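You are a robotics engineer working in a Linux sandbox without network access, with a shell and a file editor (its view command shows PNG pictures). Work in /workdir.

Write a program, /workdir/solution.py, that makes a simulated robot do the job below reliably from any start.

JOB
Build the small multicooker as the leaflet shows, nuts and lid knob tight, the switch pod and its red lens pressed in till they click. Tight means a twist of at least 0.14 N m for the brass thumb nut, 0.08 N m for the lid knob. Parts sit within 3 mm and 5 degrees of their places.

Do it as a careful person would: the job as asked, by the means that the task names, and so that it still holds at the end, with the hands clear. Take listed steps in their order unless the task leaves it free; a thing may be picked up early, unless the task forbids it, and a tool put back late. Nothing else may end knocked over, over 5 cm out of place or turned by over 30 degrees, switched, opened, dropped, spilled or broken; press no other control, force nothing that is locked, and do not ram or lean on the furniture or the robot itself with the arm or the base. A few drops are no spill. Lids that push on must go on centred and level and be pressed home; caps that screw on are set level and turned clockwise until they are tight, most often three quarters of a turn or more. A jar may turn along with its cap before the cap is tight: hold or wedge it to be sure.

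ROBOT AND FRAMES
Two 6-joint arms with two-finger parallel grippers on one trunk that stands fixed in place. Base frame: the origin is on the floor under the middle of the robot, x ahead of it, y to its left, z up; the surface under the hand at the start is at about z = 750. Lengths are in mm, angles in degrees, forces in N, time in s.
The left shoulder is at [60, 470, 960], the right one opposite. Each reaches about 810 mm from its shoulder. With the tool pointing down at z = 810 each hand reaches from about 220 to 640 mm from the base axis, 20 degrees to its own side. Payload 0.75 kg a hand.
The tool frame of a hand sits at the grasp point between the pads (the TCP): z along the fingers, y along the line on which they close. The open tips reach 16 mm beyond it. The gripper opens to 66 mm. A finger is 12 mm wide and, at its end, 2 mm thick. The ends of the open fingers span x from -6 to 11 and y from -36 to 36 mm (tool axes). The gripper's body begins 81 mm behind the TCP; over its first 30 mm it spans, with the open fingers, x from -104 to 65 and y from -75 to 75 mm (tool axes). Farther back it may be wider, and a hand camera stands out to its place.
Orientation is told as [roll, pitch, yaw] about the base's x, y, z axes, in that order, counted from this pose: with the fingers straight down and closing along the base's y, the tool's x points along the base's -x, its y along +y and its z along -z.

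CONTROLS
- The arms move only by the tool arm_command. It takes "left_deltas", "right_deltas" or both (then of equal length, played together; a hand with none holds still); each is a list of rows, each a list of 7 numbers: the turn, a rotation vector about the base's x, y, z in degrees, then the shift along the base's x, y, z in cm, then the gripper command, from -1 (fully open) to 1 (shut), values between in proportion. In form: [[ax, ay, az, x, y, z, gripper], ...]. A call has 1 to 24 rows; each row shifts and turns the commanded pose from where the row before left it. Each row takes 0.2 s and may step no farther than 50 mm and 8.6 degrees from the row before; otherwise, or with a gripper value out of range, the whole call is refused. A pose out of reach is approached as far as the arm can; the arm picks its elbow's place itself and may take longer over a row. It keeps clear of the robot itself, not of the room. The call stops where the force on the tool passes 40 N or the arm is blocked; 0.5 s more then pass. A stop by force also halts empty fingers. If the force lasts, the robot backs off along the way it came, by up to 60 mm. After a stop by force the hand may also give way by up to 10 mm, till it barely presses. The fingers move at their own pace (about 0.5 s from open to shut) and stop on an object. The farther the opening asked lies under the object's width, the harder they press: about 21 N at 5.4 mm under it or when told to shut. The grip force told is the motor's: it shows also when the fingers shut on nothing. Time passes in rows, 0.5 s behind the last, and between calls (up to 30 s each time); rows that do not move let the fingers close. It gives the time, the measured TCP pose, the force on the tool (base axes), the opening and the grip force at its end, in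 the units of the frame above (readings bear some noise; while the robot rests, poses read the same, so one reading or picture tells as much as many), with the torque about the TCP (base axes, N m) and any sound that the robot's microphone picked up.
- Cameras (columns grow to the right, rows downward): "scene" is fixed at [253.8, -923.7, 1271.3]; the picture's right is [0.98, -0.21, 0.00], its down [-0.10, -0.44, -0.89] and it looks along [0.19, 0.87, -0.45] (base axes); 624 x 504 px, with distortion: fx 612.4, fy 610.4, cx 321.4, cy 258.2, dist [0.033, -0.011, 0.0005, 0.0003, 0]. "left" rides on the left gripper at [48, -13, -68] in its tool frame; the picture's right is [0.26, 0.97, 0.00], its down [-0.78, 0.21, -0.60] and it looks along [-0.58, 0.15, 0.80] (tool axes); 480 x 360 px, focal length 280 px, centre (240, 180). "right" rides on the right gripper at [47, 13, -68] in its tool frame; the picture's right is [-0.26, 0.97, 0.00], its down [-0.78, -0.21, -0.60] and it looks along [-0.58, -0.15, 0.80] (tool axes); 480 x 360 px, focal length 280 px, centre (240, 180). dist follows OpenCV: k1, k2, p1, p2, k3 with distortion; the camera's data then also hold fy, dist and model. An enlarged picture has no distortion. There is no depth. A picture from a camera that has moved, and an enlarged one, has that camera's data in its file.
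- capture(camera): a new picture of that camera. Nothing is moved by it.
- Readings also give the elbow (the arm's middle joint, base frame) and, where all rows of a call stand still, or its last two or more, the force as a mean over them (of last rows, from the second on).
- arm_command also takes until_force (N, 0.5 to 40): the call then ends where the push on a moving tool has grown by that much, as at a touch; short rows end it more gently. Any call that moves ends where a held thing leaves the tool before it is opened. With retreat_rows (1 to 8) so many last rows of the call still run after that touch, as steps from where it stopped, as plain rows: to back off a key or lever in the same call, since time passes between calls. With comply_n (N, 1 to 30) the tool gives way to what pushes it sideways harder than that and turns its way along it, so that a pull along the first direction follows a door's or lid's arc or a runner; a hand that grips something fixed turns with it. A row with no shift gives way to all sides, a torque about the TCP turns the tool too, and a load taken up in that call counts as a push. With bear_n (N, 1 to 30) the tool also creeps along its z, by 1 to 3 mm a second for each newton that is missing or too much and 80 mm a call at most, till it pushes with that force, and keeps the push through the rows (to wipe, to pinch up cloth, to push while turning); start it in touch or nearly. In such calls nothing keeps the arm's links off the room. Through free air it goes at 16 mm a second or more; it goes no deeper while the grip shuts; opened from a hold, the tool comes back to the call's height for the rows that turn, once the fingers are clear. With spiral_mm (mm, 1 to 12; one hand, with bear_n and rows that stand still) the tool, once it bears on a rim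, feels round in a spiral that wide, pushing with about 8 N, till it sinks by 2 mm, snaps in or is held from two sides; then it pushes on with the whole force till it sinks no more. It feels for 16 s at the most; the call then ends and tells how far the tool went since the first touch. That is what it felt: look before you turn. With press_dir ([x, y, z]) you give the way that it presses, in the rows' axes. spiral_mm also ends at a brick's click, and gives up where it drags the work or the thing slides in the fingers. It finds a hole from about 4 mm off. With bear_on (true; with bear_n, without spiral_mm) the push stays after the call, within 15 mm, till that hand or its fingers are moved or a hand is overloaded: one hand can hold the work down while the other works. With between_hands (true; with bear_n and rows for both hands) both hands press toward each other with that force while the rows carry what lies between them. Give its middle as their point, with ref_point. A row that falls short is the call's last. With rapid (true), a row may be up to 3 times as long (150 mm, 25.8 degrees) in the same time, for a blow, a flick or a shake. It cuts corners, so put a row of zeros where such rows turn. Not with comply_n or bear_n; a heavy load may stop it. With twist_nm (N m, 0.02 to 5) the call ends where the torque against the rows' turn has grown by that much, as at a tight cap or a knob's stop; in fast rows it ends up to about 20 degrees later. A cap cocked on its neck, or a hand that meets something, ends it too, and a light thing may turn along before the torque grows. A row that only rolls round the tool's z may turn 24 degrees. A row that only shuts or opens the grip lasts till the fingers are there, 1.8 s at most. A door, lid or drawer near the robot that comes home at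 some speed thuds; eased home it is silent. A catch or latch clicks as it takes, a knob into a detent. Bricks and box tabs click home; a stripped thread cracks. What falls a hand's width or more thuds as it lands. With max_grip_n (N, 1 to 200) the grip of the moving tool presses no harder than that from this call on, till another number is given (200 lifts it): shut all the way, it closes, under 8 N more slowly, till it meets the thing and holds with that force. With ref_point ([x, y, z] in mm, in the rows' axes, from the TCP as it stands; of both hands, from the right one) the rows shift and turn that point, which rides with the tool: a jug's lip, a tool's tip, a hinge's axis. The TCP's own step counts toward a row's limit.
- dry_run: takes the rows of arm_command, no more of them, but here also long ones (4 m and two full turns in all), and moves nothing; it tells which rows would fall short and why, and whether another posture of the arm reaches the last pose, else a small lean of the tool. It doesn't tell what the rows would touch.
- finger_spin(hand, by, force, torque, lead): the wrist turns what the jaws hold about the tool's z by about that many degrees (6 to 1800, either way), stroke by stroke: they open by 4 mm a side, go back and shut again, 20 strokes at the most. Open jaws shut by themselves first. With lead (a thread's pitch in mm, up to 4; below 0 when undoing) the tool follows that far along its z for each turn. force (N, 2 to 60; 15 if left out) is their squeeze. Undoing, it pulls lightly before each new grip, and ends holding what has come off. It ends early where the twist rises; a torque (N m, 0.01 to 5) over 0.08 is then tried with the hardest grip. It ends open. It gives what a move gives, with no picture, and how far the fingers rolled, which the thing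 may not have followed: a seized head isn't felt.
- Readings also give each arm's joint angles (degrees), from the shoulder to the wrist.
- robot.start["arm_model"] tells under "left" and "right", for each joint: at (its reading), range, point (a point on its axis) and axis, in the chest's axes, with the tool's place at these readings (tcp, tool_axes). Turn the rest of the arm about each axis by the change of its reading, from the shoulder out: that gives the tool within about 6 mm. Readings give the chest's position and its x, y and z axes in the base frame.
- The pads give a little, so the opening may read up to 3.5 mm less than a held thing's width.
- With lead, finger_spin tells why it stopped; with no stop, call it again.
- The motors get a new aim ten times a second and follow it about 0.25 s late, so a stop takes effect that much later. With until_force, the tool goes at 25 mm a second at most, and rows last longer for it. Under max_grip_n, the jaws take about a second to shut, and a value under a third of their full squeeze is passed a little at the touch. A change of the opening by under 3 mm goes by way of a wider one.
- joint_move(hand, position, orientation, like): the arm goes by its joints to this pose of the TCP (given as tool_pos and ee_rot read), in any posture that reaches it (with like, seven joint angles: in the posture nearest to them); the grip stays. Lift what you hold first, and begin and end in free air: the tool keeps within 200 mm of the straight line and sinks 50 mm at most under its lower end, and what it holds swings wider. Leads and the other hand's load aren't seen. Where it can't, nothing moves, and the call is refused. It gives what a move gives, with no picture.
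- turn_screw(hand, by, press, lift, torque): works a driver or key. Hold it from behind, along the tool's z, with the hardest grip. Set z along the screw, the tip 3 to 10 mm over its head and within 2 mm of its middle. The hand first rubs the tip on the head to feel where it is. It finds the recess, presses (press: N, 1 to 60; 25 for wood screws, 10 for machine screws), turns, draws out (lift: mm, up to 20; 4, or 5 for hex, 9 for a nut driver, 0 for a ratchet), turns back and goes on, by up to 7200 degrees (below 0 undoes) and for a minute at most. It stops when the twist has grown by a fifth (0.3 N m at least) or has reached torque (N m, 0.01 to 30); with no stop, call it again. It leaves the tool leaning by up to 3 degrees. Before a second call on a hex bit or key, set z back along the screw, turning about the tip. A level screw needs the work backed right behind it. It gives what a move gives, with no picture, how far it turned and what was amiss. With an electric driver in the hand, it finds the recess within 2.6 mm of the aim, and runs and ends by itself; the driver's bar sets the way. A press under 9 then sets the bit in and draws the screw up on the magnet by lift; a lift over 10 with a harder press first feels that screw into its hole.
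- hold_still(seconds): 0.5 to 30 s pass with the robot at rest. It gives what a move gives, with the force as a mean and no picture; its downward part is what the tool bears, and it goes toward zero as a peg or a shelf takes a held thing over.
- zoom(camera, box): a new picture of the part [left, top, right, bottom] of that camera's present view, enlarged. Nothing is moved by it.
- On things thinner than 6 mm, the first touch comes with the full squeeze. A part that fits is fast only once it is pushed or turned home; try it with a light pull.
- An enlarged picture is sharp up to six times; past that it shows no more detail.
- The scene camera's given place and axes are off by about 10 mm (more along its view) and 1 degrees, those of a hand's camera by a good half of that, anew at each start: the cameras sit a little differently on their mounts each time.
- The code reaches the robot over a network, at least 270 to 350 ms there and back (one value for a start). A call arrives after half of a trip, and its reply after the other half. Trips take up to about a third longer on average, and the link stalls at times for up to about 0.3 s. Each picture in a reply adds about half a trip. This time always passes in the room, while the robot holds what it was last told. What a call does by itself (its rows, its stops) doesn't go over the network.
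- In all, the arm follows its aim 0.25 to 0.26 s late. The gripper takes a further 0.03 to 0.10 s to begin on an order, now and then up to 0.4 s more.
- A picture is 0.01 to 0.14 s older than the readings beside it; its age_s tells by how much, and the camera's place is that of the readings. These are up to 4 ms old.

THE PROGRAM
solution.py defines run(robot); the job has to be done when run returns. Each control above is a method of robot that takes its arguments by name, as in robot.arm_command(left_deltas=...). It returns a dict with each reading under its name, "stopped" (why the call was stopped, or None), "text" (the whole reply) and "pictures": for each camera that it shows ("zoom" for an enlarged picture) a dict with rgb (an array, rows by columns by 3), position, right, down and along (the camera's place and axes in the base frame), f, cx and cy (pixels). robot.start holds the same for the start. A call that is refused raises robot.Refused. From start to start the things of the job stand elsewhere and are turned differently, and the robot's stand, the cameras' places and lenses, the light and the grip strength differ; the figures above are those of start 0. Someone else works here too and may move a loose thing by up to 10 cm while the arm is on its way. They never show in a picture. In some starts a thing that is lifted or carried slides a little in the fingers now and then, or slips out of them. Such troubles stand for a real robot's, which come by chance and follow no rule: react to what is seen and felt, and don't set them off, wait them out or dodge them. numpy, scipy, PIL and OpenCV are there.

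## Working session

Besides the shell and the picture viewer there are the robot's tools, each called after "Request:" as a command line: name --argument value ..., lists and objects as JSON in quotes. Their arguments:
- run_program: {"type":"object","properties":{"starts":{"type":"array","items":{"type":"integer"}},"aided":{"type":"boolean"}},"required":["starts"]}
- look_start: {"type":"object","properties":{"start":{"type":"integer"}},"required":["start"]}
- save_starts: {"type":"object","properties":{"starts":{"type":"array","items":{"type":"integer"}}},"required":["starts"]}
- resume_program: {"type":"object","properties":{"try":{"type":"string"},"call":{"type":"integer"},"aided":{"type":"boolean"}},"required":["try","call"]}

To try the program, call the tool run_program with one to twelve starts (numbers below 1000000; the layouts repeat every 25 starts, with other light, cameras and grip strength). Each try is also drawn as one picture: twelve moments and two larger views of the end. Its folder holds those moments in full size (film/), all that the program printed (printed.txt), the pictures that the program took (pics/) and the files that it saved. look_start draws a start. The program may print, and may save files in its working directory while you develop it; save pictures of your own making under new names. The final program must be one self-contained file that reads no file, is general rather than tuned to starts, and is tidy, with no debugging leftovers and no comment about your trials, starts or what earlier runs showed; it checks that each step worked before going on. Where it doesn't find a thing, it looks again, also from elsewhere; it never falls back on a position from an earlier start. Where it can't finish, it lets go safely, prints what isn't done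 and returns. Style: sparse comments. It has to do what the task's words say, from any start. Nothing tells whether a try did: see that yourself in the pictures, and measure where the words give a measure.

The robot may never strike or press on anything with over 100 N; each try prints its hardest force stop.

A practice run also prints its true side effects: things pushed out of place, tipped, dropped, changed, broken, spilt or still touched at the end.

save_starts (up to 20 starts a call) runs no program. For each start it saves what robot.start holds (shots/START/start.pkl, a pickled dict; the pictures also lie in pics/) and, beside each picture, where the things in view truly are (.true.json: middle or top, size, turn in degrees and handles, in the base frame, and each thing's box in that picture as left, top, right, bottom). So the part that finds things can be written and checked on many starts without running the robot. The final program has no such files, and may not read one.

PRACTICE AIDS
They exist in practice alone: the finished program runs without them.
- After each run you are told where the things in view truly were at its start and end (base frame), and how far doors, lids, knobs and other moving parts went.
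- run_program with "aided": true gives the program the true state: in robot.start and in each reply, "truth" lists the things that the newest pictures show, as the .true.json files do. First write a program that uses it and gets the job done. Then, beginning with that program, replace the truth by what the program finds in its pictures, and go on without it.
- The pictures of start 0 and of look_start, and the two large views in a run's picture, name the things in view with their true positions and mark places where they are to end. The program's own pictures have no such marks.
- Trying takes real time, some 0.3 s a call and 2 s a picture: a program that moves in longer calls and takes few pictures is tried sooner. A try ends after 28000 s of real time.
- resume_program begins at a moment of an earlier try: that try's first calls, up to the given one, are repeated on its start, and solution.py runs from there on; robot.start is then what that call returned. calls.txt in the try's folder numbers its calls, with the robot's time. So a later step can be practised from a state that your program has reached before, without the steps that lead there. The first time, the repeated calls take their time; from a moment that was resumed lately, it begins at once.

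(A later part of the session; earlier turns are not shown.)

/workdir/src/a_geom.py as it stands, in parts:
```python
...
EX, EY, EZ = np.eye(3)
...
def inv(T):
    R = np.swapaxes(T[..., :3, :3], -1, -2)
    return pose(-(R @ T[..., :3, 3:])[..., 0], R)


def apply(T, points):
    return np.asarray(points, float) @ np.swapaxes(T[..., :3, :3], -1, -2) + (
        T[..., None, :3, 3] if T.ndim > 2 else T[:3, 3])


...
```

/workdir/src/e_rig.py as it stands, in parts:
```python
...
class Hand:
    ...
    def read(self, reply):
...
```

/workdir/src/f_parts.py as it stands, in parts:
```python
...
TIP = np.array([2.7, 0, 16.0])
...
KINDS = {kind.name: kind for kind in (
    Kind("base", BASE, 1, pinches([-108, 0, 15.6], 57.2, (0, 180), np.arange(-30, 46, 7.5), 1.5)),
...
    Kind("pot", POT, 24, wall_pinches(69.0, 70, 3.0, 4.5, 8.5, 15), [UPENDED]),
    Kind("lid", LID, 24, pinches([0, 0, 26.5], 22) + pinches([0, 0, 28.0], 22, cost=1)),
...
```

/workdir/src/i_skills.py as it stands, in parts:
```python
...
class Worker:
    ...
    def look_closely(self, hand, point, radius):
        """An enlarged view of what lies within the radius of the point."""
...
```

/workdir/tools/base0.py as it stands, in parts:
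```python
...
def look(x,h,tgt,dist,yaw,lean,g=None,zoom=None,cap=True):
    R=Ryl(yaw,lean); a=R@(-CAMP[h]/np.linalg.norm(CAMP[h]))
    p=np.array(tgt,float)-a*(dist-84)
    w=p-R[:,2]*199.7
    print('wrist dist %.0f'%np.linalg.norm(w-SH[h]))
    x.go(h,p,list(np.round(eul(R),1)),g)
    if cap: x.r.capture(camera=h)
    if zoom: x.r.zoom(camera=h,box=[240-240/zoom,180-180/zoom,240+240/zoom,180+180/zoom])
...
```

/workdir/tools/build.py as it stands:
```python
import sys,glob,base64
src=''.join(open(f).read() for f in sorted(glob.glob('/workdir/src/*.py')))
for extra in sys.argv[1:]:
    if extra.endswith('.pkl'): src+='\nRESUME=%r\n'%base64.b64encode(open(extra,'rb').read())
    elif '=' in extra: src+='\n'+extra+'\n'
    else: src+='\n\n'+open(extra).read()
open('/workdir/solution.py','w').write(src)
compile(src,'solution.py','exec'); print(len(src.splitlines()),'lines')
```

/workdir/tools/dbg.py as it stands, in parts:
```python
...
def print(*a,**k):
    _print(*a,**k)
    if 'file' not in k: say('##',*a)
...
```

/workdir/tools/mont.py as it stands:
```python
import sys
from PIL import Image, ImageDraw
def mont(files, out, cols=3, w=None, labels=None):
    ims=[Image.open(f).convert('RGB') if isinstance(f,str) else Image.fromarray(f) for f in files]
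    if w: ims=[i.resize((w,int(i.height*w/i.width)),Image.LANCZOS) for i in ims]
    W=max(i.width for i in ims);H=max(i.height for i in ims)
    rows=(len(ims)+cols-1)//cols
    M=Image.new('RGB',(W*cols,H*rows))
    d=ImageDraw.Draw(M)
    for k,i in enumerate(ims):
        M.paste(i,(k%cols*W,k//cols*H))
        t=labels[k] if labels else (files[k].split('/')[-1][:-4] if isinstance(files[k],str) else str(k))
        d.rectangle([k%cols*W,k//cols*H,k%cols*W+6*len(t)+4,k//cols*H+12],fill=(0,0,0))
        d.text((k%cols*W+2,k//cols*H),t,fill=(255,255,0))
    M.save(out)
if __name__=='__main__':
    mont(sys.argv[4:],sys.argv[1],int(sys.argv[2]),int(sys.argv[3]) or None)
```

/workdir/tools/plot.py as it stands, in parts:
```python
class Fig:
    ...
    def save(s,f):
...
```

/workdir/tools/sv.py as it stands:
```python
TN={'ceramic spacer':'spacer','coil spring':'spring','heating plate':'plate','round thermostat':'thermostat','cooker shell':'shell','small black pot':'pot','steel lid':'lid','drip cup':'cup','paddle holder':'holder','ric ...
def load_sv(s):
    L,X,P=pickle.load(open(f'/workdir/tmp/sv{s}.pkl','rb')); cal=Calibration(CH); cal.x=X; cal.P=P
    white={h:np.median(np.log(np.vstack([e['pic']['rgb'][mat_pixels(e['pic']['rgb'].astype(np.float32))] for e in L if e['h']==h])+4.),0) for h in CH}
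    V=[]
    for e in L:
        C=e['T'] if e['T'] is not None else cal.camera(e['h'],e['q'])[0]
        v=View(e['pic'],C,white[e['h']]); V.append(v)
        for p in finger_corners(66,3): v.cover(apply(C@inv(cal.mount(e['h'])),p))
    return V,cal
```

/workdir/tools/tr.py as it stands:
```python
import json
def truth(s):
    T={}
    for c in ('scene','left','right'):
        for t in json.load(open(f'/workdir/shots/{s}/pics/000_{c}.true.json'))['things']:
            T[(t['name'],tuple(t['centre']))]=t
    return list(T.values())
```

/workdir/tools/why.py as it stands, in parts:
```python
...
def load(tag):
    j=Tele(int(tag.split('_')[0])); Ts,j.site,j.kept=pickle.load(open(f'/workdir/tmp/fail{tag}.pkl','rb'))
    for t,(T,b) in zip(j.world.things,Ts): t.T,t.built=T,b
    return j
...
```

```bash
cd /workdir; sed -n 230,243p runs/047_start15/calls.txt | cut -c1-200; cat tools/dev.py; cat runs/047_start15/printed.txt | tail -5; grep -a "site" runs/047_start15/trace.txt runs/047_start19/trace.txt runs/047_start18/trace.txt; grep -n "POSTS =" src/*.py
```

```text
230 492.1 s arm_command
231 493.3 s arm_command
232 494.8 s arm_command
233 500.1 s arm_command
234 501.5 s arm_command
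235 505.4 s arm_command
236 505.7 s zoom
237 508.6 s arm_command
238 515.7 s arm_command
239 516.0 s capture
240 516.6 s zoom
241 520.9 s arm_command
242 521.2 s capture
243 525.8 s arm_command
import sys,pickle,json,glob,os
sys.path.insert(0,'/workdir/tools')
for _f in sorted(glob.glob('/workdir/src/*.py')): exec(compile(open(_f).read(),_f,'exec'))
np.set_printoptions(suppress=True,precision=2,linewidth=200)
from mont import mont
from tr import truth
CH={'left':Chain(-1,[60,470,960]),'right':Chain(1,[60,-470,960])}
def picq(h,p): return CH[h].inverse(pose(p['position'],Rotation.from_matrix(np.array([p['right'],p['down'],p['along']]).T).as_matrix())@inv(MOUNTS[h]))
exec(open('/workdir/tools/draw.py').read())
exec(open('/workdir/tools/tune.py').read())
exec(open('/workdir/tools/plot.py').read())
exec(open('/workdir/tools/sv.py').read())
exec(open('/workdir/tools/lg.py').read())
Setback: the nut does not get down to the table
Setback: stopped in row 9 (right hand): the force on the tool passed its limit at 42 N (the readings are from after the stop); the commanded pose is now the measured one
Setback: the cooker is not where it was
Not done: the cooker is not where it was
done 5 calls 506 t=1061 cpu=210 wall=2504
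runs/047_start15/trace.txt:  53 site [ 403.  -103.2  762. ] 0.6 origin [448.6 -73.1 762. ]
runs/047_start19/trace.txt: 161 site [ 480.4 -185.3  762. ] -10.5 origin [543.1  33.4 762. ]
runs/047_start18/trace.txt: 102 site [ 395.9 -112.5  762. ] -12.7 origin [ 441.9 -121.7  762. ]
src/f_parts.py:6:POSTS = [rot(2, a)[:2, 0] * 66.0 for a in (0, 120, 240)]
```

```bash
cd /workdir; cat > tmp/peek.py <<'E'
def main(job):
    h=job.hands[1]
    job.look(h)
    job.look_closely(h, apply(h.tool,TIP)-8*EZ, 25)
    job.look_closely(h, apply(h.tool,TIP)-8*EZ, 45)
    job.rig.robot.zoom(camera='scene',box=[200,150,500,400])
E
python tools/build.py tools/dbg.py runs/047_start15/state_237.pkl CAP=300 tmp/peek.py
```

```text
2829 lines
```

Request:
resume_program --try "047_start15" --call 235

```text
start 15: the program ran to its end; ended at 501 s after 4 calls; force stops 0; side effects: none; picture: runs/048_start15/film.png
truly, at the start (base frame, mm): ceramic spacer middle [513.0, 102.0, 769.0], turned -55.0 degrees; ceramic spacer middle [626.0, 85.0, 769.0], turned 119.0 degrees; ceramic spacer middle [283.0, -238.0, 769.0], turned 100.0 degrees; coil spring middle [251.0, 87.0, 758.0], turned -170.0 degrees; heating plate middle [316.0, 336.0, 769.0], turned -103.0 degrees; round thermostat middle [250.0, 1.0, 766.0], turned -88.0 degrees; cooker shell middle [583.0, 317.0, 805.0], turned -41.0 degrees; small black pot middle [554.0, -284.0, 800.0], turned 100.0 degrees; steel lid middle [347.0, -522.0, 781.0], turned -128.0 degrees; drip cup middle [521.0, -436.0, 780.0], turned 6.0 degrees; paddle holder middle [607.0, -465.0, 785.0], turned -120.0 degrees; rice paddle middle [593.0, -71.0, 829.0], turned -90.0 degrees; brass thumb nut middle [417.0, -296.0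, 771.0], turned -154.0 degrees; brass thumb nut middle [344.0, -328.0, 771.0], turned 25.0 degrees; brass thumb nut middle [251.0, -329.0, 760.0], turned -95.0 degrees; switch pod middle [584.0, -537.0, 779.0], turned 60.0 degrees
truly, at the end (base frame, mm): ceramic spacer middle [464.0, -105.0, 789.0], turned -50.0 degrees; ceramic spacer middle [364.0, -159.0, 789.0], turned 108.0 degrees; ceramic spacer middle [367.0, -46.0, 789.0], turned -107.0 degrees; coil spring middle [397.0, -103.0, 790.0], turned -21.0 degrees; heating plate middle [390.0, -115.0, 803.0], turned 148.0 degrees; round thermostat middle [250.0, 1.0, 766.0], turned -88.0 degrees; cooker shell middle [583.0, 318.0, 805.0], turned -41.0 degrees; small black pot middle [554.0, -284.0, 800.0], turned 100.0 degrees; steel lid middle [347.0, -522.0, 781.0], turned -128.0 degrees; drip cup middle [521.0, -436.0, 780.0], turned 6.0 degrees; paddle holder middle [607.0, -465.0, 785.0], turned -120.0 degrees; rice paddle middle [593.0, -71.0, 829.0], turned -90.0 degrees; brass thumb nut middle [464.0, -105.0, 815.0], turned 136.0 degrees; brass thumb nut middle [344.0, -328.0, 771.0], turned 25.0 degrees; brass thumb nut middle [251.0, -329.0, 760.0], turned -95.0 degrees; switch pod middle [584.0, -537.0, 779.0], turned 60.0 degrees
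done 5 calls 241 t=0 cpu=2 wall=7
```

```bash
cd /workdir; ls runs/048_start15/pics; python - <<'E'
from PIL import Image
import glob
fs=sorted(glob.glob('/workdir/runs/048_start15/pics/*.png'))[-4:]
print(fs)
ims=[Image.open(f).convert('RGB').resize((480,360)) for f in fs]
m=Image.new('RGB',(960,720))
for k,i in enumerate(ims): m.paste(i,(k%2*480,k//2*360))
m.save('/workdir/tmp/m.png')
E
```

```text
272_right.json
272_right.png
273_zoom.json
273_zoom.png
274_zoom.json
274_zoom.png
275_zoom.json
275_zoom.png
['/workdir/runs/048_start15/pics/272_right.png', '/workdir/runs/048_start15/pics/273_zoom.png', '/workdir/runs/048_start15/pics/274_zoom.png', '/workdir/runs/048_start15/pics/275_zoom.png']
```

View /workdir/tmp/m.png

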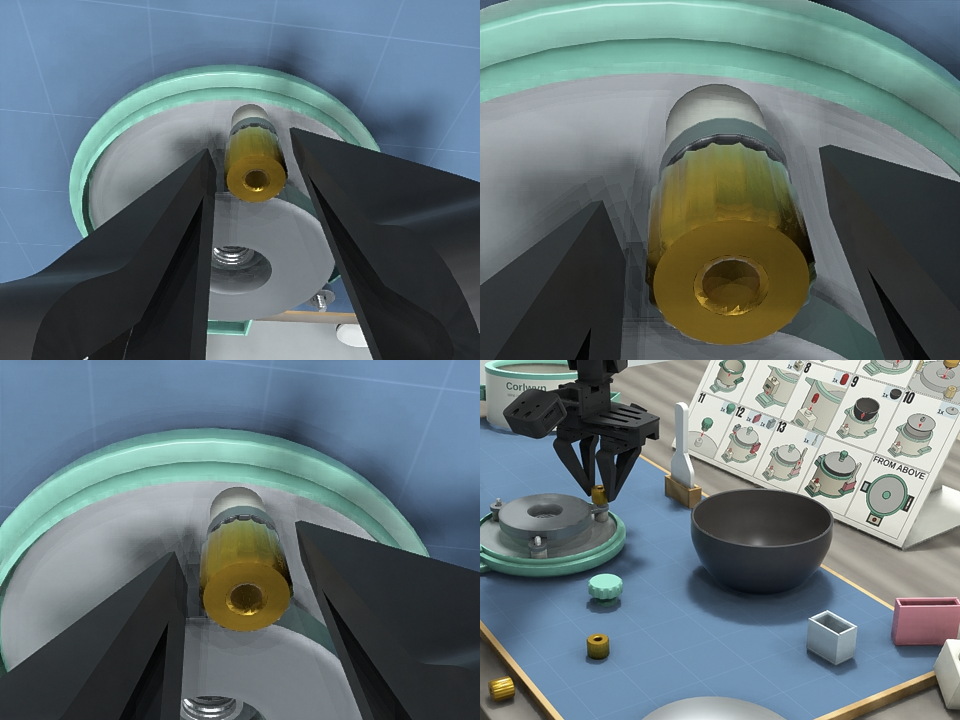

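```bash
cd /workdir; awk '$1>=150 && $1<=185' runs/047_start16/trace.txt | grep -v detect | cut -c1-150; echo; awk '$1>=243 && $1<=270' runs/047_start15/trace.txt | cut -c1-150 | grep -v travel
```

```text
 150   size_up 0.67 len 1011 [-0.8 -0.4 -0.   1.6 -0.1 -1.6] open 14.1
 150   cooker 0.71/0.71 len 3370 [-0.1  0.1  0.   0. ]
 150   parent 0.71 len 3368 [-0.1 -0.3 -0.  -0.1  0.   0. ]
 152   size_up 0.64 len 1011 [ 0.  -0.8 -0.   1.5 -0.3 -1.6] open 14.1
 152   parent 0.76 len 1417 [-0.  -0.2 -0.1 -0.1  0.4 -0.3]
 154   size_up 0.60 len 1010 [-0.7 -0.7 -0.   1.5 -0.2 -1.6] open 14.1
 154   parent 0.75 len 1033 [-0.  -0.   0.1  0.1 -0.1 -0.2]
 154 lined up [ 1.  -0.1  0.   0.4  0.8 30. ]
 155   touch [0.3 0.1 0.  0.6 0.7 0.4] F [-6.7, -3.9, -0.1]
 156   touch [ 0.  -0.   0.1  0.   0.3  0.4] F [1.0, 0.2, 1.1]
 157   touch [-0.1  0.1  0.1  0.2  0.4  1. ] F [-0.7, -0.5, 4.3]
 159   touch [-0.   0.4 -0.1  0.2  0.4 -1.9] F [1.5, -0.4, -1.8]
 162   cooker 0.76/0.76 len 4230 [ 0.1 -0.4 -0.2  0. ]
 162   parent 0.76 len 4228 [ 0.  -0.1  0.  -0.   0.   0.1]
 162 inspect 0.77/0.78 [-0.  -0.4  0.5 -0. ] [-0.  -0.9 -0.   0.2  0.   0.1]
 162 built spacer 
 162 ===== spacer t=320 cpu=70 wall=839
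 162 PICK spacer left [495. 104. 769.] tilt 0 -> [395.  -0. 762.] tilt 0
 164 travel left [498. 105. 844.] err [-0.4 -0.  -0.5 -1.7 -4.6  0.2]
 166   search 0.68 share 0.79
 166 confirm spacer True [ 0.7 -0.6 -0.   0.1 -0.   0. ] tilt 1 drift [-0.   0.  -0.  -0.1 -0.4  0.1]
 167   settle [-0.5  0.1  1.5] 1
 168   settle [-0.5  0.1  0. ] 1
 169 picked True open 14.5 of 16.0
 171 travel left [393.  -1. 799.] err [-0.4 -0.2  0.3  1.7  1.5  1. ]
 172 ## Setback: the spacer does not show in the hand
 172 ===== spacer t=348 cpu=73 wall=886
 174 travel left [397.   1. 799.] err [-0.2  0.   0.1  1.7 -0.9  0.5]
 175 ## Setback: the spacer does not show in the hand
 176   touch [ 0.4  0.3 -0.  -0.5  0.9 -2.7] F [-0.7, -0.3, -1.6]
 176 ===== spacer t=360 cpu=74 wall=913
 177 travel left [357.  81. 799.] err [ 0.3  0.  -0.1 -0.6  1.6 -1.7]
 178 ## Setback: the spacer does not show in the hand
 179   touch [ 0.   0.  -0.1 -0.2  0.9 -0.2] F [-0.2, -0.2, -2.5]
 179 ===== spacer t=366 cpu=76 wall=925
 181 travel left [353. -41. 799.] err [-0.4 -0.1  0.4  0.1  0.7  1.6]
 182 ## Setback: the spacer does not show in the hand
 182 ===== spacer t=376 cpu=77 wall=946
 184 travel left [427.  50. 799.] err [-0.1  0.2  0.2  0.7  1.2 -2.5]
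 185 ## Setback: the spacer does not show in the hand

 244 found [('nut', 347, -331, 771, 0)]
 244 confirm nut False [   0.     0.1   -0.8 -120.7 -229.7  -44.2] tilt 0 drift [ 0.  -0.1 -0.   1.1 -0.3 -0.1]
 244 picked False open 65.9 of 19.6
 244 PICK nut right [ 347. -331.  771.] tilt 0 -> seat tilt 0
 247   search 0.62 share 0.75
 247 confirm nut True [ 0.2  0.4  0.  -0.1  0.1 -0.1] tilt 1 drift [ 0.  -0.2  0.1  1.9 -0.6 -0.3]
 249   settle [-0.7 -0.4  0.8] 2
 250   settle [-0.2  0.3 -0.9] 1
 251 picked True open 18.9 of 19.6
 254   size_up 0.66 len 771 [-0.4  0.4  0.3 -0.3 -0.6 -0.8] open 17.7
 254   cooker 0.46/0.52 len 4129 [-2.5 -0.5 -3.9  0. ]
 254   parent 0.51 len 2046 [ 0.2 -0.  -0.9  0.  -1.1 -0.1]
 256   size_up 0.65 len 773 [-0.3  1.7  0.3  0.2 -0.6 -1. ] open 17.7
 256   parent 0.36 len 844 [ 0.   0.2 -0.1  0.   0.4  0. ]
 258   size_up 0.62 len 763 [-0.8  2.2  0.4  0.1 -0.5 -0.9] open 17.7
 258   parent 0.32 len 871 [-0.1  0.2  0.1  0.4  1.5 -0.1]
 260   size_up 0.68 len 746 [-0.4  2.1  0.4 -0.2 -0.7 -1.1] open 17.7
 260   parent 0.33 len 823 [-0.  -0.   0.1 -0.1  0.1 -0.1]
 261 lined up [ 0.4 -0.2  0.2 -1.2  4.1 13.7]
 262   touch [ 0.7 -0.5  0.4  1.1  3.6  8. ] F [-0.7, 5.1, 24.9]
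 263   wiggle 1.8 8.851056700162076 [ 0.4 -0.2  0.3  0.   3.7 12.8]
 264   touch [ 0.6 -0.7 -0.   1.9  3.4  7.6] F [0.7, 5.3, 24.7]
 267   size_up 0.64 len 745 [-1.6  1.9  1.  -4.9 -0.7 -8.6] open 18.0
 267 ## Setback: the nut has slid in the fingers
 268   touch [ -2.3   2.2  -1.    1.  -18.1 -23.3] F [-0.9, -0.1, -3.3]
 268 ===== nut t=569 cpu=118 wall=1378
 269 STOPPED arm_command stopped in row 18 (right hand): the force on the tool passed its limit at 40 N (the readings are from after the stop); the co
 269 ## Setback: stopped in row 18 (right hand): the force on the tool passed its limit at 40 N (the readings are from after the stop); the commanded 
 270   touch [ 0.1  0.3  0.1 -0.5  0.4 -0.7] F [0.1, -0.9, -3.6]
 270 ===== nut t=585 cpu=127 wall=1418
```

```bash
cd /workdir; awk '$1>=690 && $1<=785' runs/047_start14/trace.txt | grep -v detect | cut -c1-150 | head -120
```

```text
 690   touch [ 0.4 -0.3  0.2  0.7 -0.8  2.1] F [-0.2, 0.3, -2.9]
 692 travel right [ 370. -165.  969.] err [ 0.1 -0.3 -0.2  1.  -0.4  0.4]
 693   cooker 0.64/0.64 len 1783 [ 0.   0.3 -1.1  0. ]
 693   parent 0.73 len 1157 [ 0.1  0.4  0.6 -0.1 -0.1  0.4]
 693 inspect 0.68/0.65 [ 0.   0.7 -0.2 -0.6] [ 2.1  0.9 -0.  -0.9  1.3 -0.8]
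 693 built pot 
 693   off axis pot [-0.7  0.2]
 693 ===== lid t=1355 cpu=201 wall=3217
 693 PICK lid right [ 297. -530.  782.] tilt 0 -> seat tilt 0
 695 travel right [ 300. -532.  861.] err [-0.2 -0.1  0.   0.7  0.8  1.7]
 696 confirm lid True [ 0.2  0.2 -0.  -1.2  0.3 -1.2] tilt 0 drift [0. 0. 0. 0. 0. 0.]
 697   settle [-0.7  1.1 -0.5] 1
 702   settle [-0.3  1.  -1.4] 5
 703 picked True open 21.2 of 22.0
 704 STOPPED arm_command stopped in row 9 (right hand): the held thing left the tool; the commanded pose is now the measured one
 704 ## Setback: stopped in row 9 (right hand): the held thing left the tool; the commanded pose is now the measured one
 705 ===== lid t=1380 cpu=202 wall=3254
 706 travel right [ 271. -466.  959.] err [-0.  -0.1 -0.5  2.1  2.  -0.5]
 707 found [('lid', 298, -531, 782, 0)]
 707 PICK lid right [ 298. -531.  782.] tilt 0 -> seat tilt 0
 708 travel right [ 300. -533.  861.] err [ 0.2  0.8  0.1 -2.9 -2.7 -0.3]
 709 confirm lid True [ 0.1  0.1 -0.  -1.   0.4 -1.2] tilt 0 drift [0. 0. 0. 0. 0. 0.]
 711   settle [ 1.  -0.4  1.2] 2
 716   settle [-1.3  0.1 -1.8] 5
 717 picked True open 20.9 of 22.0
 719 travel right [ 390. -126.  936.] err [-0.1 -0.  -0.2 -1.5 -1.2  1.3]
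 720   size_up 0.67 len 732 [-0.3 -0.5 -0.  -1.4  0.2 -1.7] open 20.9
 720   cooker 0.00/0.00 len 0 [0. 0. 0. 0.]
 720   parent 0.00 len 0 [0. 0. 0. 0. 0. 0.]
 722   size_up 0.71 len 723 [-0.2 -0.5 -0.  -1.5  0.1 -1.7] open 20.9
 722   parent 0.00 len 0 [0. 0. 0. 0. 0. 0.]
 722 lined up [-0.1  0.2  0.  -0.6 -1.2 10.2]
 723   touch [ 0.   0.3  0.   0.5  0.  -1. ] F [-0.1, 1.1, -0.5]
 724   touch [-0.1 -0.1 -0.2  0.5  0.8  1.5] F [2.1, 1.4, 8.4]
 726   touch [-0.1  0.  -0.1  1.1  0.6  0.1] F [-0.4, -0.5, -2.5]
 728 travel right [ 377.  -86. 1018.] err [-0.1 -0.3 -0.   1.8 -1.1  0.5]
 729   cooker 0.66/0.65 len 1190 [-0.1  1.1  0.9  0. ]
 729   parent 0.84 len 131 [0. 0. 0. 0. 0. 0.]
 729 inspect 0.87/0.86 [ 0.  -0.4 -0.4 -0.5] [ 0.   0.1  0.   0.  -0.  -0. ]
 729 built lid 
 729   off axis lid [-0.3  0.6]
 729 ===== knob t=1419 cpu=207 wall=3318
 729 PICK knob right [ 616. -142.  762.] tilt 38 -> [ 305. -403.  762.] tilt 38
 730 travel right [ 597. -175.  827.] err [-0.1  0.1  0.1 -0.7 -1.5  2.9]
 732   search 0.62 share 0.71
 732 confirm knob True [-0.7  0.3 -0.  -0.5 -0.4  0. ] tilt 1 drift [-0.1 -0.1 -0.1  0.6 -0.1  0.5]
 733   settle [-1.5  2.   1. ] 1
 734   settle [-0.3 -1.   0.3] 1
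 735 picked True open 32.5 of 33.6
 737 travel right [ 313. -398.  807.] err [ 0.1  0.1  0.  -2.  -0.5 -1.5]
 738   size_up 0.62 len 944 [-0.4  0.4 -0.3 -0.8  0.3  0.3] open 32.5
 740   touch [-0.1  0.1  0.  -0.1  0.1  0.4] F [-1.0, -0.5, 8.6]
 742   touch [ 0.2 -0.5 -0.1  2.5  1.2 -0.1] F [-0.2, -0.6, -3.0]
 743 PICK knob right [ 304. -403.  774.] tilt 0 -> seat tilt 0
 744 travel right [ 304. -403.  852.] err [ 0.3 -0.2 -0.2  1.2  0.7  0.2]
 746   search 0.51 share 0.55
 746 confirm knob True [ 0.7  0.8  0.   0.4 -0.5  0.1] tilt 1 drift [-0.1 -0.1 -0.1  0.2 -0.1  0.3]
 747   settle [ 0.3  0.5 -2. ] 1
 748   settle [-0.2  0.4 -0.3] 1
 749 picked True open 32.6 of 33.6
 750 travel right [ 389. -125.  962.] err [ 0.1 -0.1  0.2 -0.4  0.2 -1.8]
 752   size_up 0.50 len 943 [-0.5  0.8 -0.1  0.9  0.3  2.3] open 32.6
 752   cooker 0.87/0.87 len 562 [-0.1 -0.4 -0.2  0. ]
 752   parent 0.74 len 928 [ 0.1 -0.1  0.   0.   0.4 -0.4]
 754   size_up 0.55 len 958 [-0.5  0.5 -0.1  0.7  0.3  2.4] open 32.6
 754   parent 0.58 len 482 [-0.1  0.4  0.  -1.4 -0.7 -0.7]
 754 lined up [-0.4  0.3 -0.   0.7 -0.2 10.9]
 755   touch [0.1 0.4 0.  0.8 0.3 1.7] F [0.1, 1.2, 3.5]
 756   touch [ 0.3 -0.  -0.1  0.9  0.9  4.3] F [2.6, 2.0, 10.3]
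 757   wiggle 1.8 0.7667354321644098 [ 0.4 -0.2 -0.2  2.3  2.   4.3]
 758   touch [ 0.4 -0.2 -0.2  2.2  1.9  4.3] F [1.5, -0.8, 10.3]
 761   size_up 0.56 len 952 [ 0.5  1.5 -0.1  1.  -0.1  2.3] open 32.6
 761   cooker 0.42/0.49 len 643 [-0.1  0.6 -0.1  0. ]
 761   parent 0.25 len 771 [0. 0. 0. 0. 0. 0.]
 763   size_up 0.56 len 950 [ 0.5  1.6 -0.1  1.1 -0.1  2.3] open 32.6
 763   parent 0.19 len 490 [0. 0. 0. 0. 0. 0.]
 765   size_up 0.55 len 950 [ 0.6  1.6 -0.1  1.1 -0.1  2.3] open 32.6
 765   parent 0.28 len 206 [0. 0. 0. 0. 0. 0.]
 765 lined up [ 0.3 -0.2  0.  -0.2  1.  13. ]
 766   touch [ 0.2 -0.4 -0.4  1.2  1.5  2.2] F [0.6, 1.0, -0.2]
 767   touch [ 0.3 -0.6 -0.1  1.8  1.7  4.3] F [1.7, 1.2, 9.1]
 768   wiggle 2.6 0.7975761626535132 [ 0.2 -0.1 -0.3  1.6  1.7  4.5]
 769   touch [ 0.4 -0.4 -0.2  1.3  1.4  4.4] F [5.4, 4.5, 3.3]
 772   size_up 0.56 len 950 [ 0.5  1.5 -0.1  1.  -0.1  2.3] open 32.6
 772 ## Setback: the cooker is not where it was
 773   touch [-0.2  0.2  0.   0.3  0.2 -0.5] F [-0.5, -0.4, -4.6]
 773 ===== knob t=1504 cpu=219 wall=3519
 775 travel left [353. -14. 933.] err [ 0.  -0.1 -0.6 -3.7 -1.5  3.8]
 776 found [('cooker', 388, -123, 841, 0)]
 778 STOPPED arm_command stopped in row 13 (right hand): the force on the tool passed its limit at 44 N (the readings are from after the stop); the co
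 778 ## Setback: stopped in row 13 (right hand): the force on the tool passed its limit at 44 N (the readings are from after the stop); the commanded 
 778 ===== knob t=1537 cpu=234 wall=3574
 779 travel right [ 324. -483.  812.] err [-0.1 -2.2  0.7  9.9  3.4  7.5]
 780 ## Setback: the knob does not show in the hand
 780 ===== knob t=1542 cpu=235 wall=3593
 781 travel right [ 474. -293.  812.] err [ -1.    1.7  -0.3 -12.9  -2.9  -0.2]
 782 ## Setback: the knob does not show in the hand
 782 ===== knob t=1547 cpu=236 wall=3615
 783 travel right [ 544. -483.  812.] err [-0.2  0.7 -0.2 -1.7  1.9 -3. ]
 784   size_up 0.44 len 872 [  0.9   2.1   0.6  -7.7  -0.5 -14.1] open 29.7
 784 ## Setback: no hand can take the knob to its place
 784 ===== knob t=1551 cpu=241 wall=3639
 784 ## Setback: no hand can take the knob to its place
 784 ===== knob t=1551 cpu=244 wall=3645
 784 ## Setback: no hand can take the knob to its place
 784 ===== knob t=1551 cpu=248 wall=3648
 784 ## Setback: no hand can take the knob to its place
 784 ===== knob t=1551 cpu=251 wall=3651
 784 ## Setback: no hand can take the knob to its place
 784 ===== knob t=1551 cpu=253 wall=3654
 784 ## Setback: no hand can take the knob to its place
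 784 ===== knob t=1551 cpu=255 wall=3656
 784 ## Setback: no hand can take the knob to its place
 784 ===== knob t=1551 cpu=257 wall=3658
 784 ## Setback: no hand can take the knob to its place
 784 ===== knob t=1551 cpu=259 wall=3661
 784 ## Setback: no hand can take the knob to its place
 784 ===== knob t=1551 cpu=262 wall=3663
 784 ## Setback: no hand can take the knob to its place
 784 ## Not done: no hand can take the knob to its place
```

```bash
cd /workdir; for s in 13 17 22 18 23; do awk '/===== knob/{f=1} f&&/lined up/{g=1} g{print; n++} n>5{exit}' runs/047_start$s/trace.txt | cut -c1-120; echo; done; for s in 0 2; do awk '/===== knob/{f=1} f&&/lined up/{g=1} g{print; n++} n>4{exit}' runs/045_start$s/trace.txt | cut -c1-120; echo; done; tail -8 runs/047_start16/trace.txt | cut -c1-150; grep -a -A12 "PICK.*left" runs/047_start16/trace.txt | grep -a "PICK\|size_up" | head -20
```

```text
 713 lined up [-0.1  0.1  0.  -0.8 -0.3 12.1]
 714   touch [-0.2 -0.1  0.1  0.3 -0.5 -0.2] F [0.6, 1.6, 3.8]
 715   touch [-0.1 -0.3  0.1  0.6 -0.5  2.7] F [1.1, 2.7, 11.0]
 716   roll 45->159 tw 0.07 open 32.9 F [-0.7, -0.3, 9.7]
 719   off axis knob [-1.4  0.6]
 719   settle [-0.6 -0.6  0.1] 0

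 715 lined up [ 0.3  0.1  0.   0.3  0.4 11.5]
 716   touch [-0.3 -0.2  0.  -1.1  0.2  2.6] F [3.8, -4.9, 0.7]
 717   touch [-0.2 -0.2 -0.  -0.9  1.   3.4] F [-1.0, 1.2, 5.3]
 718   wiggle 1.8 0.0 [-0.3 -0.5 -0.2 -0.3  0.2  3.5]
 719   touch [-0.3 -0.4  0.  -0.5  0.1  3.3] F [-3.7, 3.2, 0.6]
 720   roll -42->159 tw 0.10 open 32.3 F [-5.3, 3.2, 0.9]

 938 lined up [ 0.3 -0.4 -0.   1.4 -0.  13.1]
 939   touch [0.2 0.1 0.  0.2 0.4 0.6] F [-1.2, -0.2, 1.2]
 940   touch [ 0.3  0.1 -0.   0.3  0.7  3.4] F [1.4, 1.2, 7.4]
 941   wiggle 1.8 0.0 [ 0.2 -0.3 -0.1  1.8  1.5  3.4]
 942   touch [ 0.2 -0.4 -0.1  1.2  1.   3.3] F [4.6, 3.9, 3.2]
 943   roll 67->159 tw 0.07 open 32.6 F [1.6, 1.1, 1.6]

 823 lined up [-0.2  0.3  0.  -1.   0.1 10.1]
 824   touch [-0.  -0.2 -0.1 -0.7  0.6 -0.6] F [3.5, 1.4, 7.3]
 825   touch [ 0.1 -0.2  0.2 -0.6  0.6  2.8] F [0.0, -0.3, 11.4]
 826   roll 64->160 tw 0.04 open 32.5 F [1.5, 0.7, 10.8]
 829   off axis knob [-0.4 -0.7]
 830   settle [-0.9  1.   0.3] 1

 887 lined up [ 0.3  0.1  0.  -0.   0.6 10.3]
 888   touch [ 0.  -0.1 -0.   0.7  0.2  2.4] F [4.6, -5.5, 0.8]
 889   touch [-0.2 -0.2  0.1  0.9  0.8  1.6] F [7.2, -7.2, 1.8]
 890   roll -47->159 tw 0.05 open 32.5 F [1.1, -1.8, -1.6]
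 893   off axis knob [ 1.3 -1.4]
 893   settle [ 0.1 -0.7  0.6] 0

 897 lined up [ 0.2  0.3  0.  -1.5 -0.1  9.8]
 898   touch [ 0.1 -0.  -0.1  0.2  0.6  0.2] F [0.9, -2.6, 6.5]
 899   touch [-0.  -0.2  0.   0.4  0.5  3.5] F [-1.6, 0.3, 8.4]
 900   wiggle 1.8 0.0 [-0.5 -0.3 -0.6  1.1 -0.4  3.5]
 901   touch [-0.7 -0.3 -0.1  0.8 -0.5  3.1] F [2.7, -4.7, 9.0]

 720 lined up [-0.1  0.1 -0.   1.   1.1 11.3]
 721   touch [-0.1  0.2 -0.2 -0.2  0.   0. ] F [1.0, 0.0, 2.5]
 722   touch [-0.1  0.1 -0.1 -0.1 -0.1  1.8] F [1.4, -1.8, 10.9]
 723   roll -66->160 tw 0.07 open 32.5 F [0.1, -1.0, 8.1]
 726   off axis knob [0.2 0.3]

 245 ## Setback: the spacer does not show in the hand
 247 travel left [445. 502. 787.] err [ 0.   0.5 -0.  -2.   0.4 -0.4]
 248 ## Setback: the spacer does not show in the hand
 249   touch [ 0.1 -0.2  0.   0.1  0.3  1.4] F [-1.1, -0.6, -2.2]
 251 travel left [354. 268. 799.] err [ 0.1 -0.  -0.1 -0.7 -0.2  0.1]
 252 ## Setback: the spacer does not show in the hand
 252 ## Not done: the spacer does not show in the hand
 252 ===== end t=572 cpu=117 wall=1360
  97 PICK spring left [474. 231. 770.] tilt 0 -> [385.  -0. 762.] tilt 0
 108   size_up 0.74 len 1262 [ 0.1 -1.   0.   0.3  0.3 -0. ] open 22.5
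 113 PICK spring right [387.  -0. 770.] tilt 0 -> seat tilt 0
 162 PICK spacer left [495. 104. 769.] tilt 0 -> [395.  -0. 762.] tilt 0
```

View /workdir/runs/047_start16/film.png

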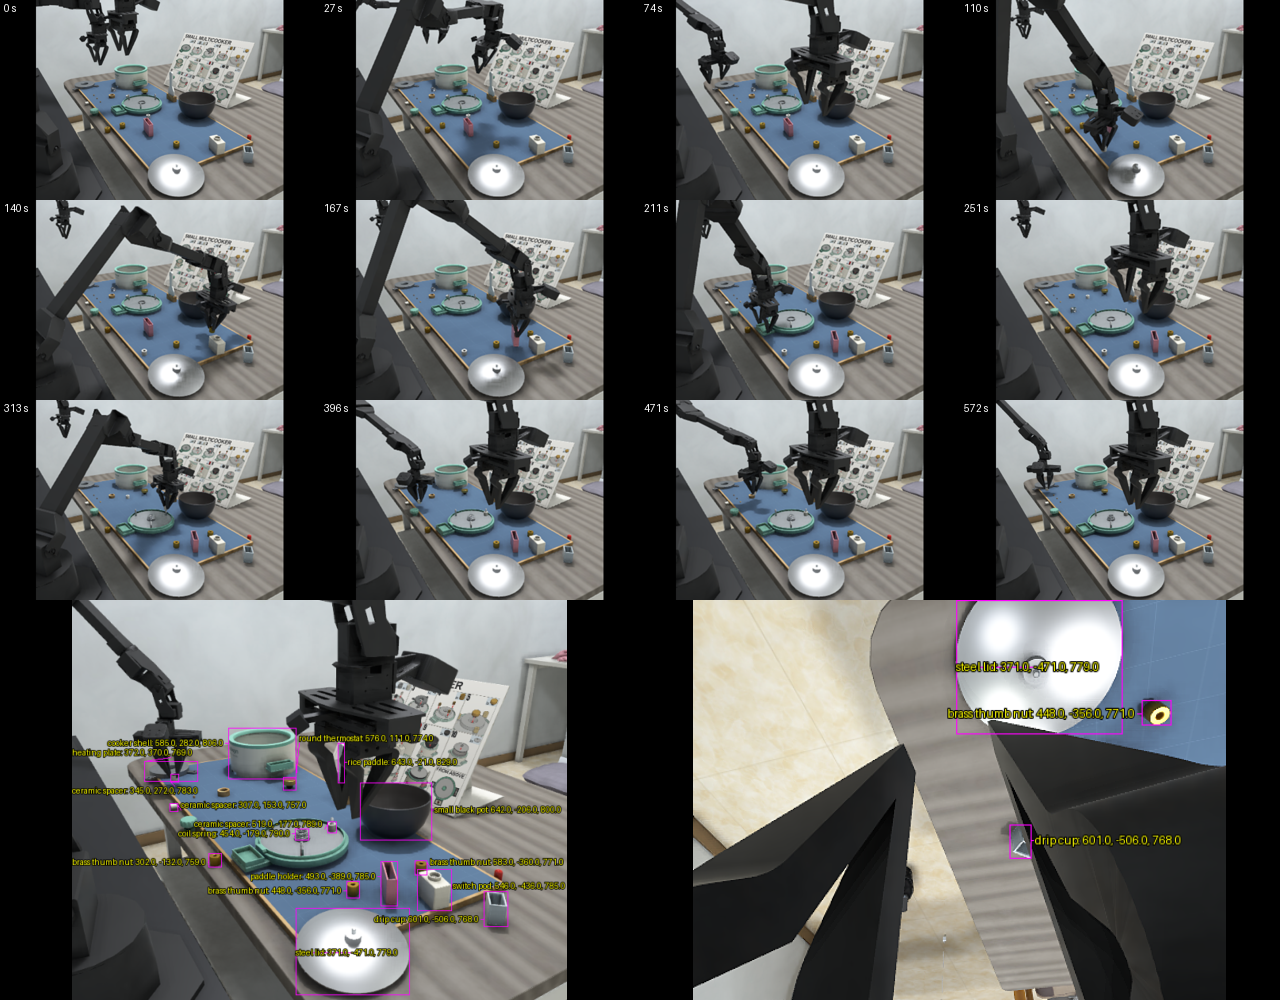

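```bash
cd /workdir; cat tools/lg.py; sed -n 150,228p src/f_parts.py; python - <<'E'
exec(open('/workdir/tools/dev.py').read())
L=pickle.load(open('runs/047_start16/log.pkl','rb'))
e=L[-1]; print(e['tool'], e['hold'], apply(inv(e['tool']),np.array([345,272,783.])), apply(e['hold'],KINDS['spacer'].middle), e['opening'], e['f'], e['middle'])
for e in L[-30:]: print(e['call'],e['opening'],end='; ')
E
```

```text
NAMES=[k.name for k in KINDS.values() for _ in range(COUNTS[k.name])]
def load_run(d):
    d=glob.glob('/workdir/runs/'+d)[0]; L=pickle.load(open(d+'/log.pkl','rb')); out={}
    st=sorted(glob.glob(d+'/state_*.pkl'),key=lambda f:int(f.split('_')[-1][:-4])); S=pickle.load(open(st[-1],'rb')) if st else None
    fs=[f for f in sorted(glob.glob(d+'/pics/*.png'),key=lambda f:int(os.path.basename(f).split('_')[0])) if not os.path.basename(f).startswith('000')]
    cs=[int(l.split()[0]) for l in open(d+'/calls.txt') if l.split()[-1] in ('capture','zoom')]
    m=dict(zip(cs[::-1],fs[::-1]))
    for e in L:
        if e['call'] in m: e['file']=m[e['call']]; e['dir']=d; out[e['call']]=e
    return out,S
def pic_of(e): return dict(rgb=np.ascontiguousarray(cv2.imread(e['file'])[...,::-1]),f=e['f'],cx=e['middle'][0],cy=e['middle'][1])
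def view_of(e):
    v=View(pic_of(e),e['camera'],e['white'])
    if e['held'] is not None: v.hiders=[(FINGER,e['tool']@np.diag([1,s,1,1])@pose(EY*(e['opening']+1)/2)) for s in (1,-1)]
    else:
        for c in finger_corners(e['opening'],2.): v.cover(apply(e['tool'],c))
    return v
def items_of(e,nxt=None):
    Ts=list((nxt or e)['things'] or [])
    if e['held'] is not None: Ts[e['held']]=e['tool']@(nxt if nxt and nxt['held']==e['held'] else e)['hold']
    return [(KINDS[n].shape,T) for n,T in zip(NAMES,Ts) if T is not None]
def tile(ims,cols,name='tmp/m.png'):
    ims=list(ims)+[ims[0]*0]*(-len(ims)%cols)
    cv2.imwrite('/workdir/'+name,np.vstack([np.hstack(ims[i:i+cols]) for i in range(0,len(ims),cols)])[...,::-1])
def label(im,t): cv2.putText(im,str(t),(5,20),0,.6,(255,255,0),2); return im

def end_pinches(height):
    return pinches(EZ * height / 2, height, leans=(0,), cost=2.0, frame=rot(0, 90))


class Kind:
    """A sort of part: its shape, the ways in which it can rest, be held and be pressed home.

    In the poses `alike` it serves the same, in those of `looks` it looks the same: a nut takes its thread one way up only.
    It may stand awry by `sway` degrees, and be let go `drop` mm over the table.
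    """

    def __init__(self, name, shape, turns, grips, rests=(), reversible=False, presses=()):
        self.name, self.shape, self.turns, self.reversible, self.presses = name, shape, turns, reversible, list(presses)
        self.round, self.middle = turns == 24, EZ * shape.centre
        self.over = pose(2 * self.middle, rot(0, 180))
        spins = pose((0, 0, 0), rot(2, np.arange(turns) * 360 / turns))
        self.looks = np.r_[spins, spins @ self.over] if reversible or name == "nut" else spins
        self.alike = self.looks if reversible else spins
        self.rests = [np.eye(3)] + list(rests)
        self.sway, self.drop = (1.5, 5.0) if name == "paddle" else (0.4, 0.0)
        self.candidates = grips
        self.hull = shape.points[ConvexHull(shape.points).vertices]
        points = shape.points[::len(shape.points) // 200 + 1]
        self.balls = np.c_[points, np.full(len(points), np.clip(shape.radius / 15, 1, 6))]

    def grips(self):
        """Those grips which the open hand can take without touching the part."""
        def free(grip):
            balls = np.vstack([hand_balls(grip.opening) - [0, 0, back, 0] for back in (0, 10, 25)])
            return np.all(self.shape.distance(apply(grip.T, balls[:, :3]), 45) > balls[:, 3])
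        return [grip for grip in self.candidates if free(grip)]

    def matched(self, T, like):
        """Of the poses that look the same as T, the one turned most like `like`."""
        Ts = T @ self.looks
        T = Ts[np.einsum("nij,ij->n", Ts[:, :3, :3], like[:3, :3]).argmax()]
        M = T[:3, :3].T @ like[:3, :3]
        return T @ pose(R=rot(2, self.round * np.degrees(np.arctan2(M[1, 0] - M[0, 1], M[0, 0] + M[1, 1]))))

    def headings(self, rest, step):
        """The turns about the vertical that make it look different when it rests in this way."""
        if abs(rest[2, 2]) > 0.99:
            return np.zeros(1) if self.round else np.arange(0, 360 / self.turns, step)
        return np.arange(0, 180 if self.reversible else 360, step)


LYING, ON_EDGE, UPENDED = rot(0, 90), rot(1, 90), rot(0, 180)
QUARTERS = (0, 90, 180, 270)
KINDS = {kind.name: kind for kind in (
    Kind("base", BASE, 1, pinches([-108, 0, 15.6], 57.2, (0, 180), np.arange(-30, 46, 7.5), 1.5)),
    Kind("shell", SHELL, 1, sighted(wall_pinches(79.9, 82, 10.6, 14, -1.5), mirrored([(0, 102, 46)]), -16)),
    Kind("pot", POT, 24, wall_pinches(69.0, 70, 3.0, 4.5, 8.5, 15), [UPENDED]),
    Kind("lid", LID, 24, pinches([0, 0, 26.5], 22) + pinches([0, 0, 28.0], 22, cost=1)),
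    Kind("plate", PLATE, 3, sighted(rim_pinches(34.6, 9, 30.7, 3.5, around=120), [(*post, 5) for post in POSTS], 16)),
    Kind("paddle", PADDLE, 2, [grip for z, high in ((84, 0), (101, 1), (119, 2.5)) for yaws, width, skew in (
        ((0,), 8, 0), ((90,), 18, 0.5), ((79, 101), 19, 3), ((68, 112), 20, 6), ((58, 122), 20, 10))
        for grip in pinches([0, 0, z], width, yaws, beyond=6, cost=high + skew)]
        + [grip for z, high in ((84, 4), (105, 6), (119, 7)) for yaws, skew in (((90,), 0), ((79, 101), 3), ((68, 112), 6))
           for grip in pinches([0, 0, z], 18, yaws, beyond=skew / 3 - 0.8, cost=high + skew)], [LYING]),
    Kind("holder", HOLDER, 2, pinches([0, 0, 38.0], 16, beyond=4) + pinches([0, 0, 36.0], 56, (90,), beyond=4)
         + pinches([0, 0, 25.0], 56, (90,), cost=1), [LYING, ON_EDGE, UPENDED]),
    Kind("pod", POD, 1, pinches([0, 0, 30.0], 50, (0, 180), beyond=5) + pinches([0, 0, 34.0], 28, (90, 270), beyond=5, cost=0.5)
         + pinches([0, 0, 34.0], 33, (70, 110, 250, 290), cost=8) + pinches([0, 0, 34.0], 55, (-18, 18, 162, 198), cost=8),
         [ON_EDGE.T, LYING, LYING.T, ON_EDGE], presses=pinches([0, 0, 39.4], 32 - SPARE, (0, 180), LEANS[8:17], 0)),
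    Kind("cup", CUP, 2, pinches([0, 0, 28.0], 24, beyond=4) + pinches([0, 0, 28.0], 36, (90,), beyond=4)
         + pinches([0, 0, 20.0], 24, cost=1) + pinches([0, 0, 20.0], 36, (90,), cost=1), [LYING, ON_EDGE, UPENDED]),
    Kind("knob", KNOB, 24, screw_pinch(13.5, 33.6) + pinches([0, 0, 18.0], 33.6, leans=ALL_ROUND), [UPENDED, LYING, rot(0, 66)]),
    Kind("thermostat", THERMOSTAT, 24, pinches([0, 0, 19.0], 32, beyond=2.5)
         + pinches([0, 0, 17.5], 32, leans=ALL_ROUND, cost=1) + top_pinches(22, 32), [UPENDED, rot(0, 53), LYING]),
    Kind("nut", NUT, 24, screw_pinch(10.5, 19.6) + pinches([0, 0, 13.0], 19.6) + pinches([0, 0, 9.0], 19.6, leans=ALL_ROUND, cost=1)
         + top_pinches(16, 19.6) + end_pinches(18), [LYING, UPENDED]),
    Kind("lens", LENS, 24, pinches([0, 0, 13.0], 14, beyond=2.5) + pinches([0, 0, 10.0], 14, leans=ALL_ROUND, cost=1)
         + top_pinches(15, 14), [LYING], presses=pinches([0, 0, 14.0], 1 - SPARE, leans=LEANS[8:17], beyond=-7)),
    Kind("spring", SPRING, 24, pinches([0, 0, 11.0], 23.6) + pinches([0, 0, 12.5], 23.6, beyond=2, cost=0.5)
         + top_pinches(15.8, 23.6) + end_pinches(16), [LYING], True),
    Kind("spacer", SPACER, 24, pinches([0, 0, 8.0], 16, beyond=2.5) + top_pinches(13, 16) + end_pinches(14), [LYING], True))}
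COUNTS = {name: 3 if name in ("nut", "spacer") else 1 for name in KINDS}
[[  0.5    0.87   0.   352.98]
 [  0.87  -0.5    0.   267.65]
 [  0.    -0.    -1.   798.75]
 [  0.     0.     0.     1.  ]] [[-0.87 -0.5  -0.    2.19]
 [-0.5   0.87  0.   -0.  ]
 [ 0.    0.   -1.   21.5 ]
 [ 0.    0.    0.    1.  ]] [-0.26 -9.08 15.75] [ 2.19 -0.   14.5 ] 13.7 636.8 [201.4 303. ]
165 24.6; 166 24.6; 172 14.5; 175 14.6; 178 14.6; 182 14.6; 185 14.6; 189 14.6; 193 14.6; 195 14.6; 198 14.6; 201 14.6; 204 14.6; 206 14.6; 209 14.6; 211 14.5; 213 14.5; 216 14.5; 219 14.5; 222 14.5; 224 13.8; 227 13.8; 229 13.8; 232 13.7; 235 13.7; 239 13.7; 242 13.7; 245 13.7; 248 13.7; 252 13.7; 
```

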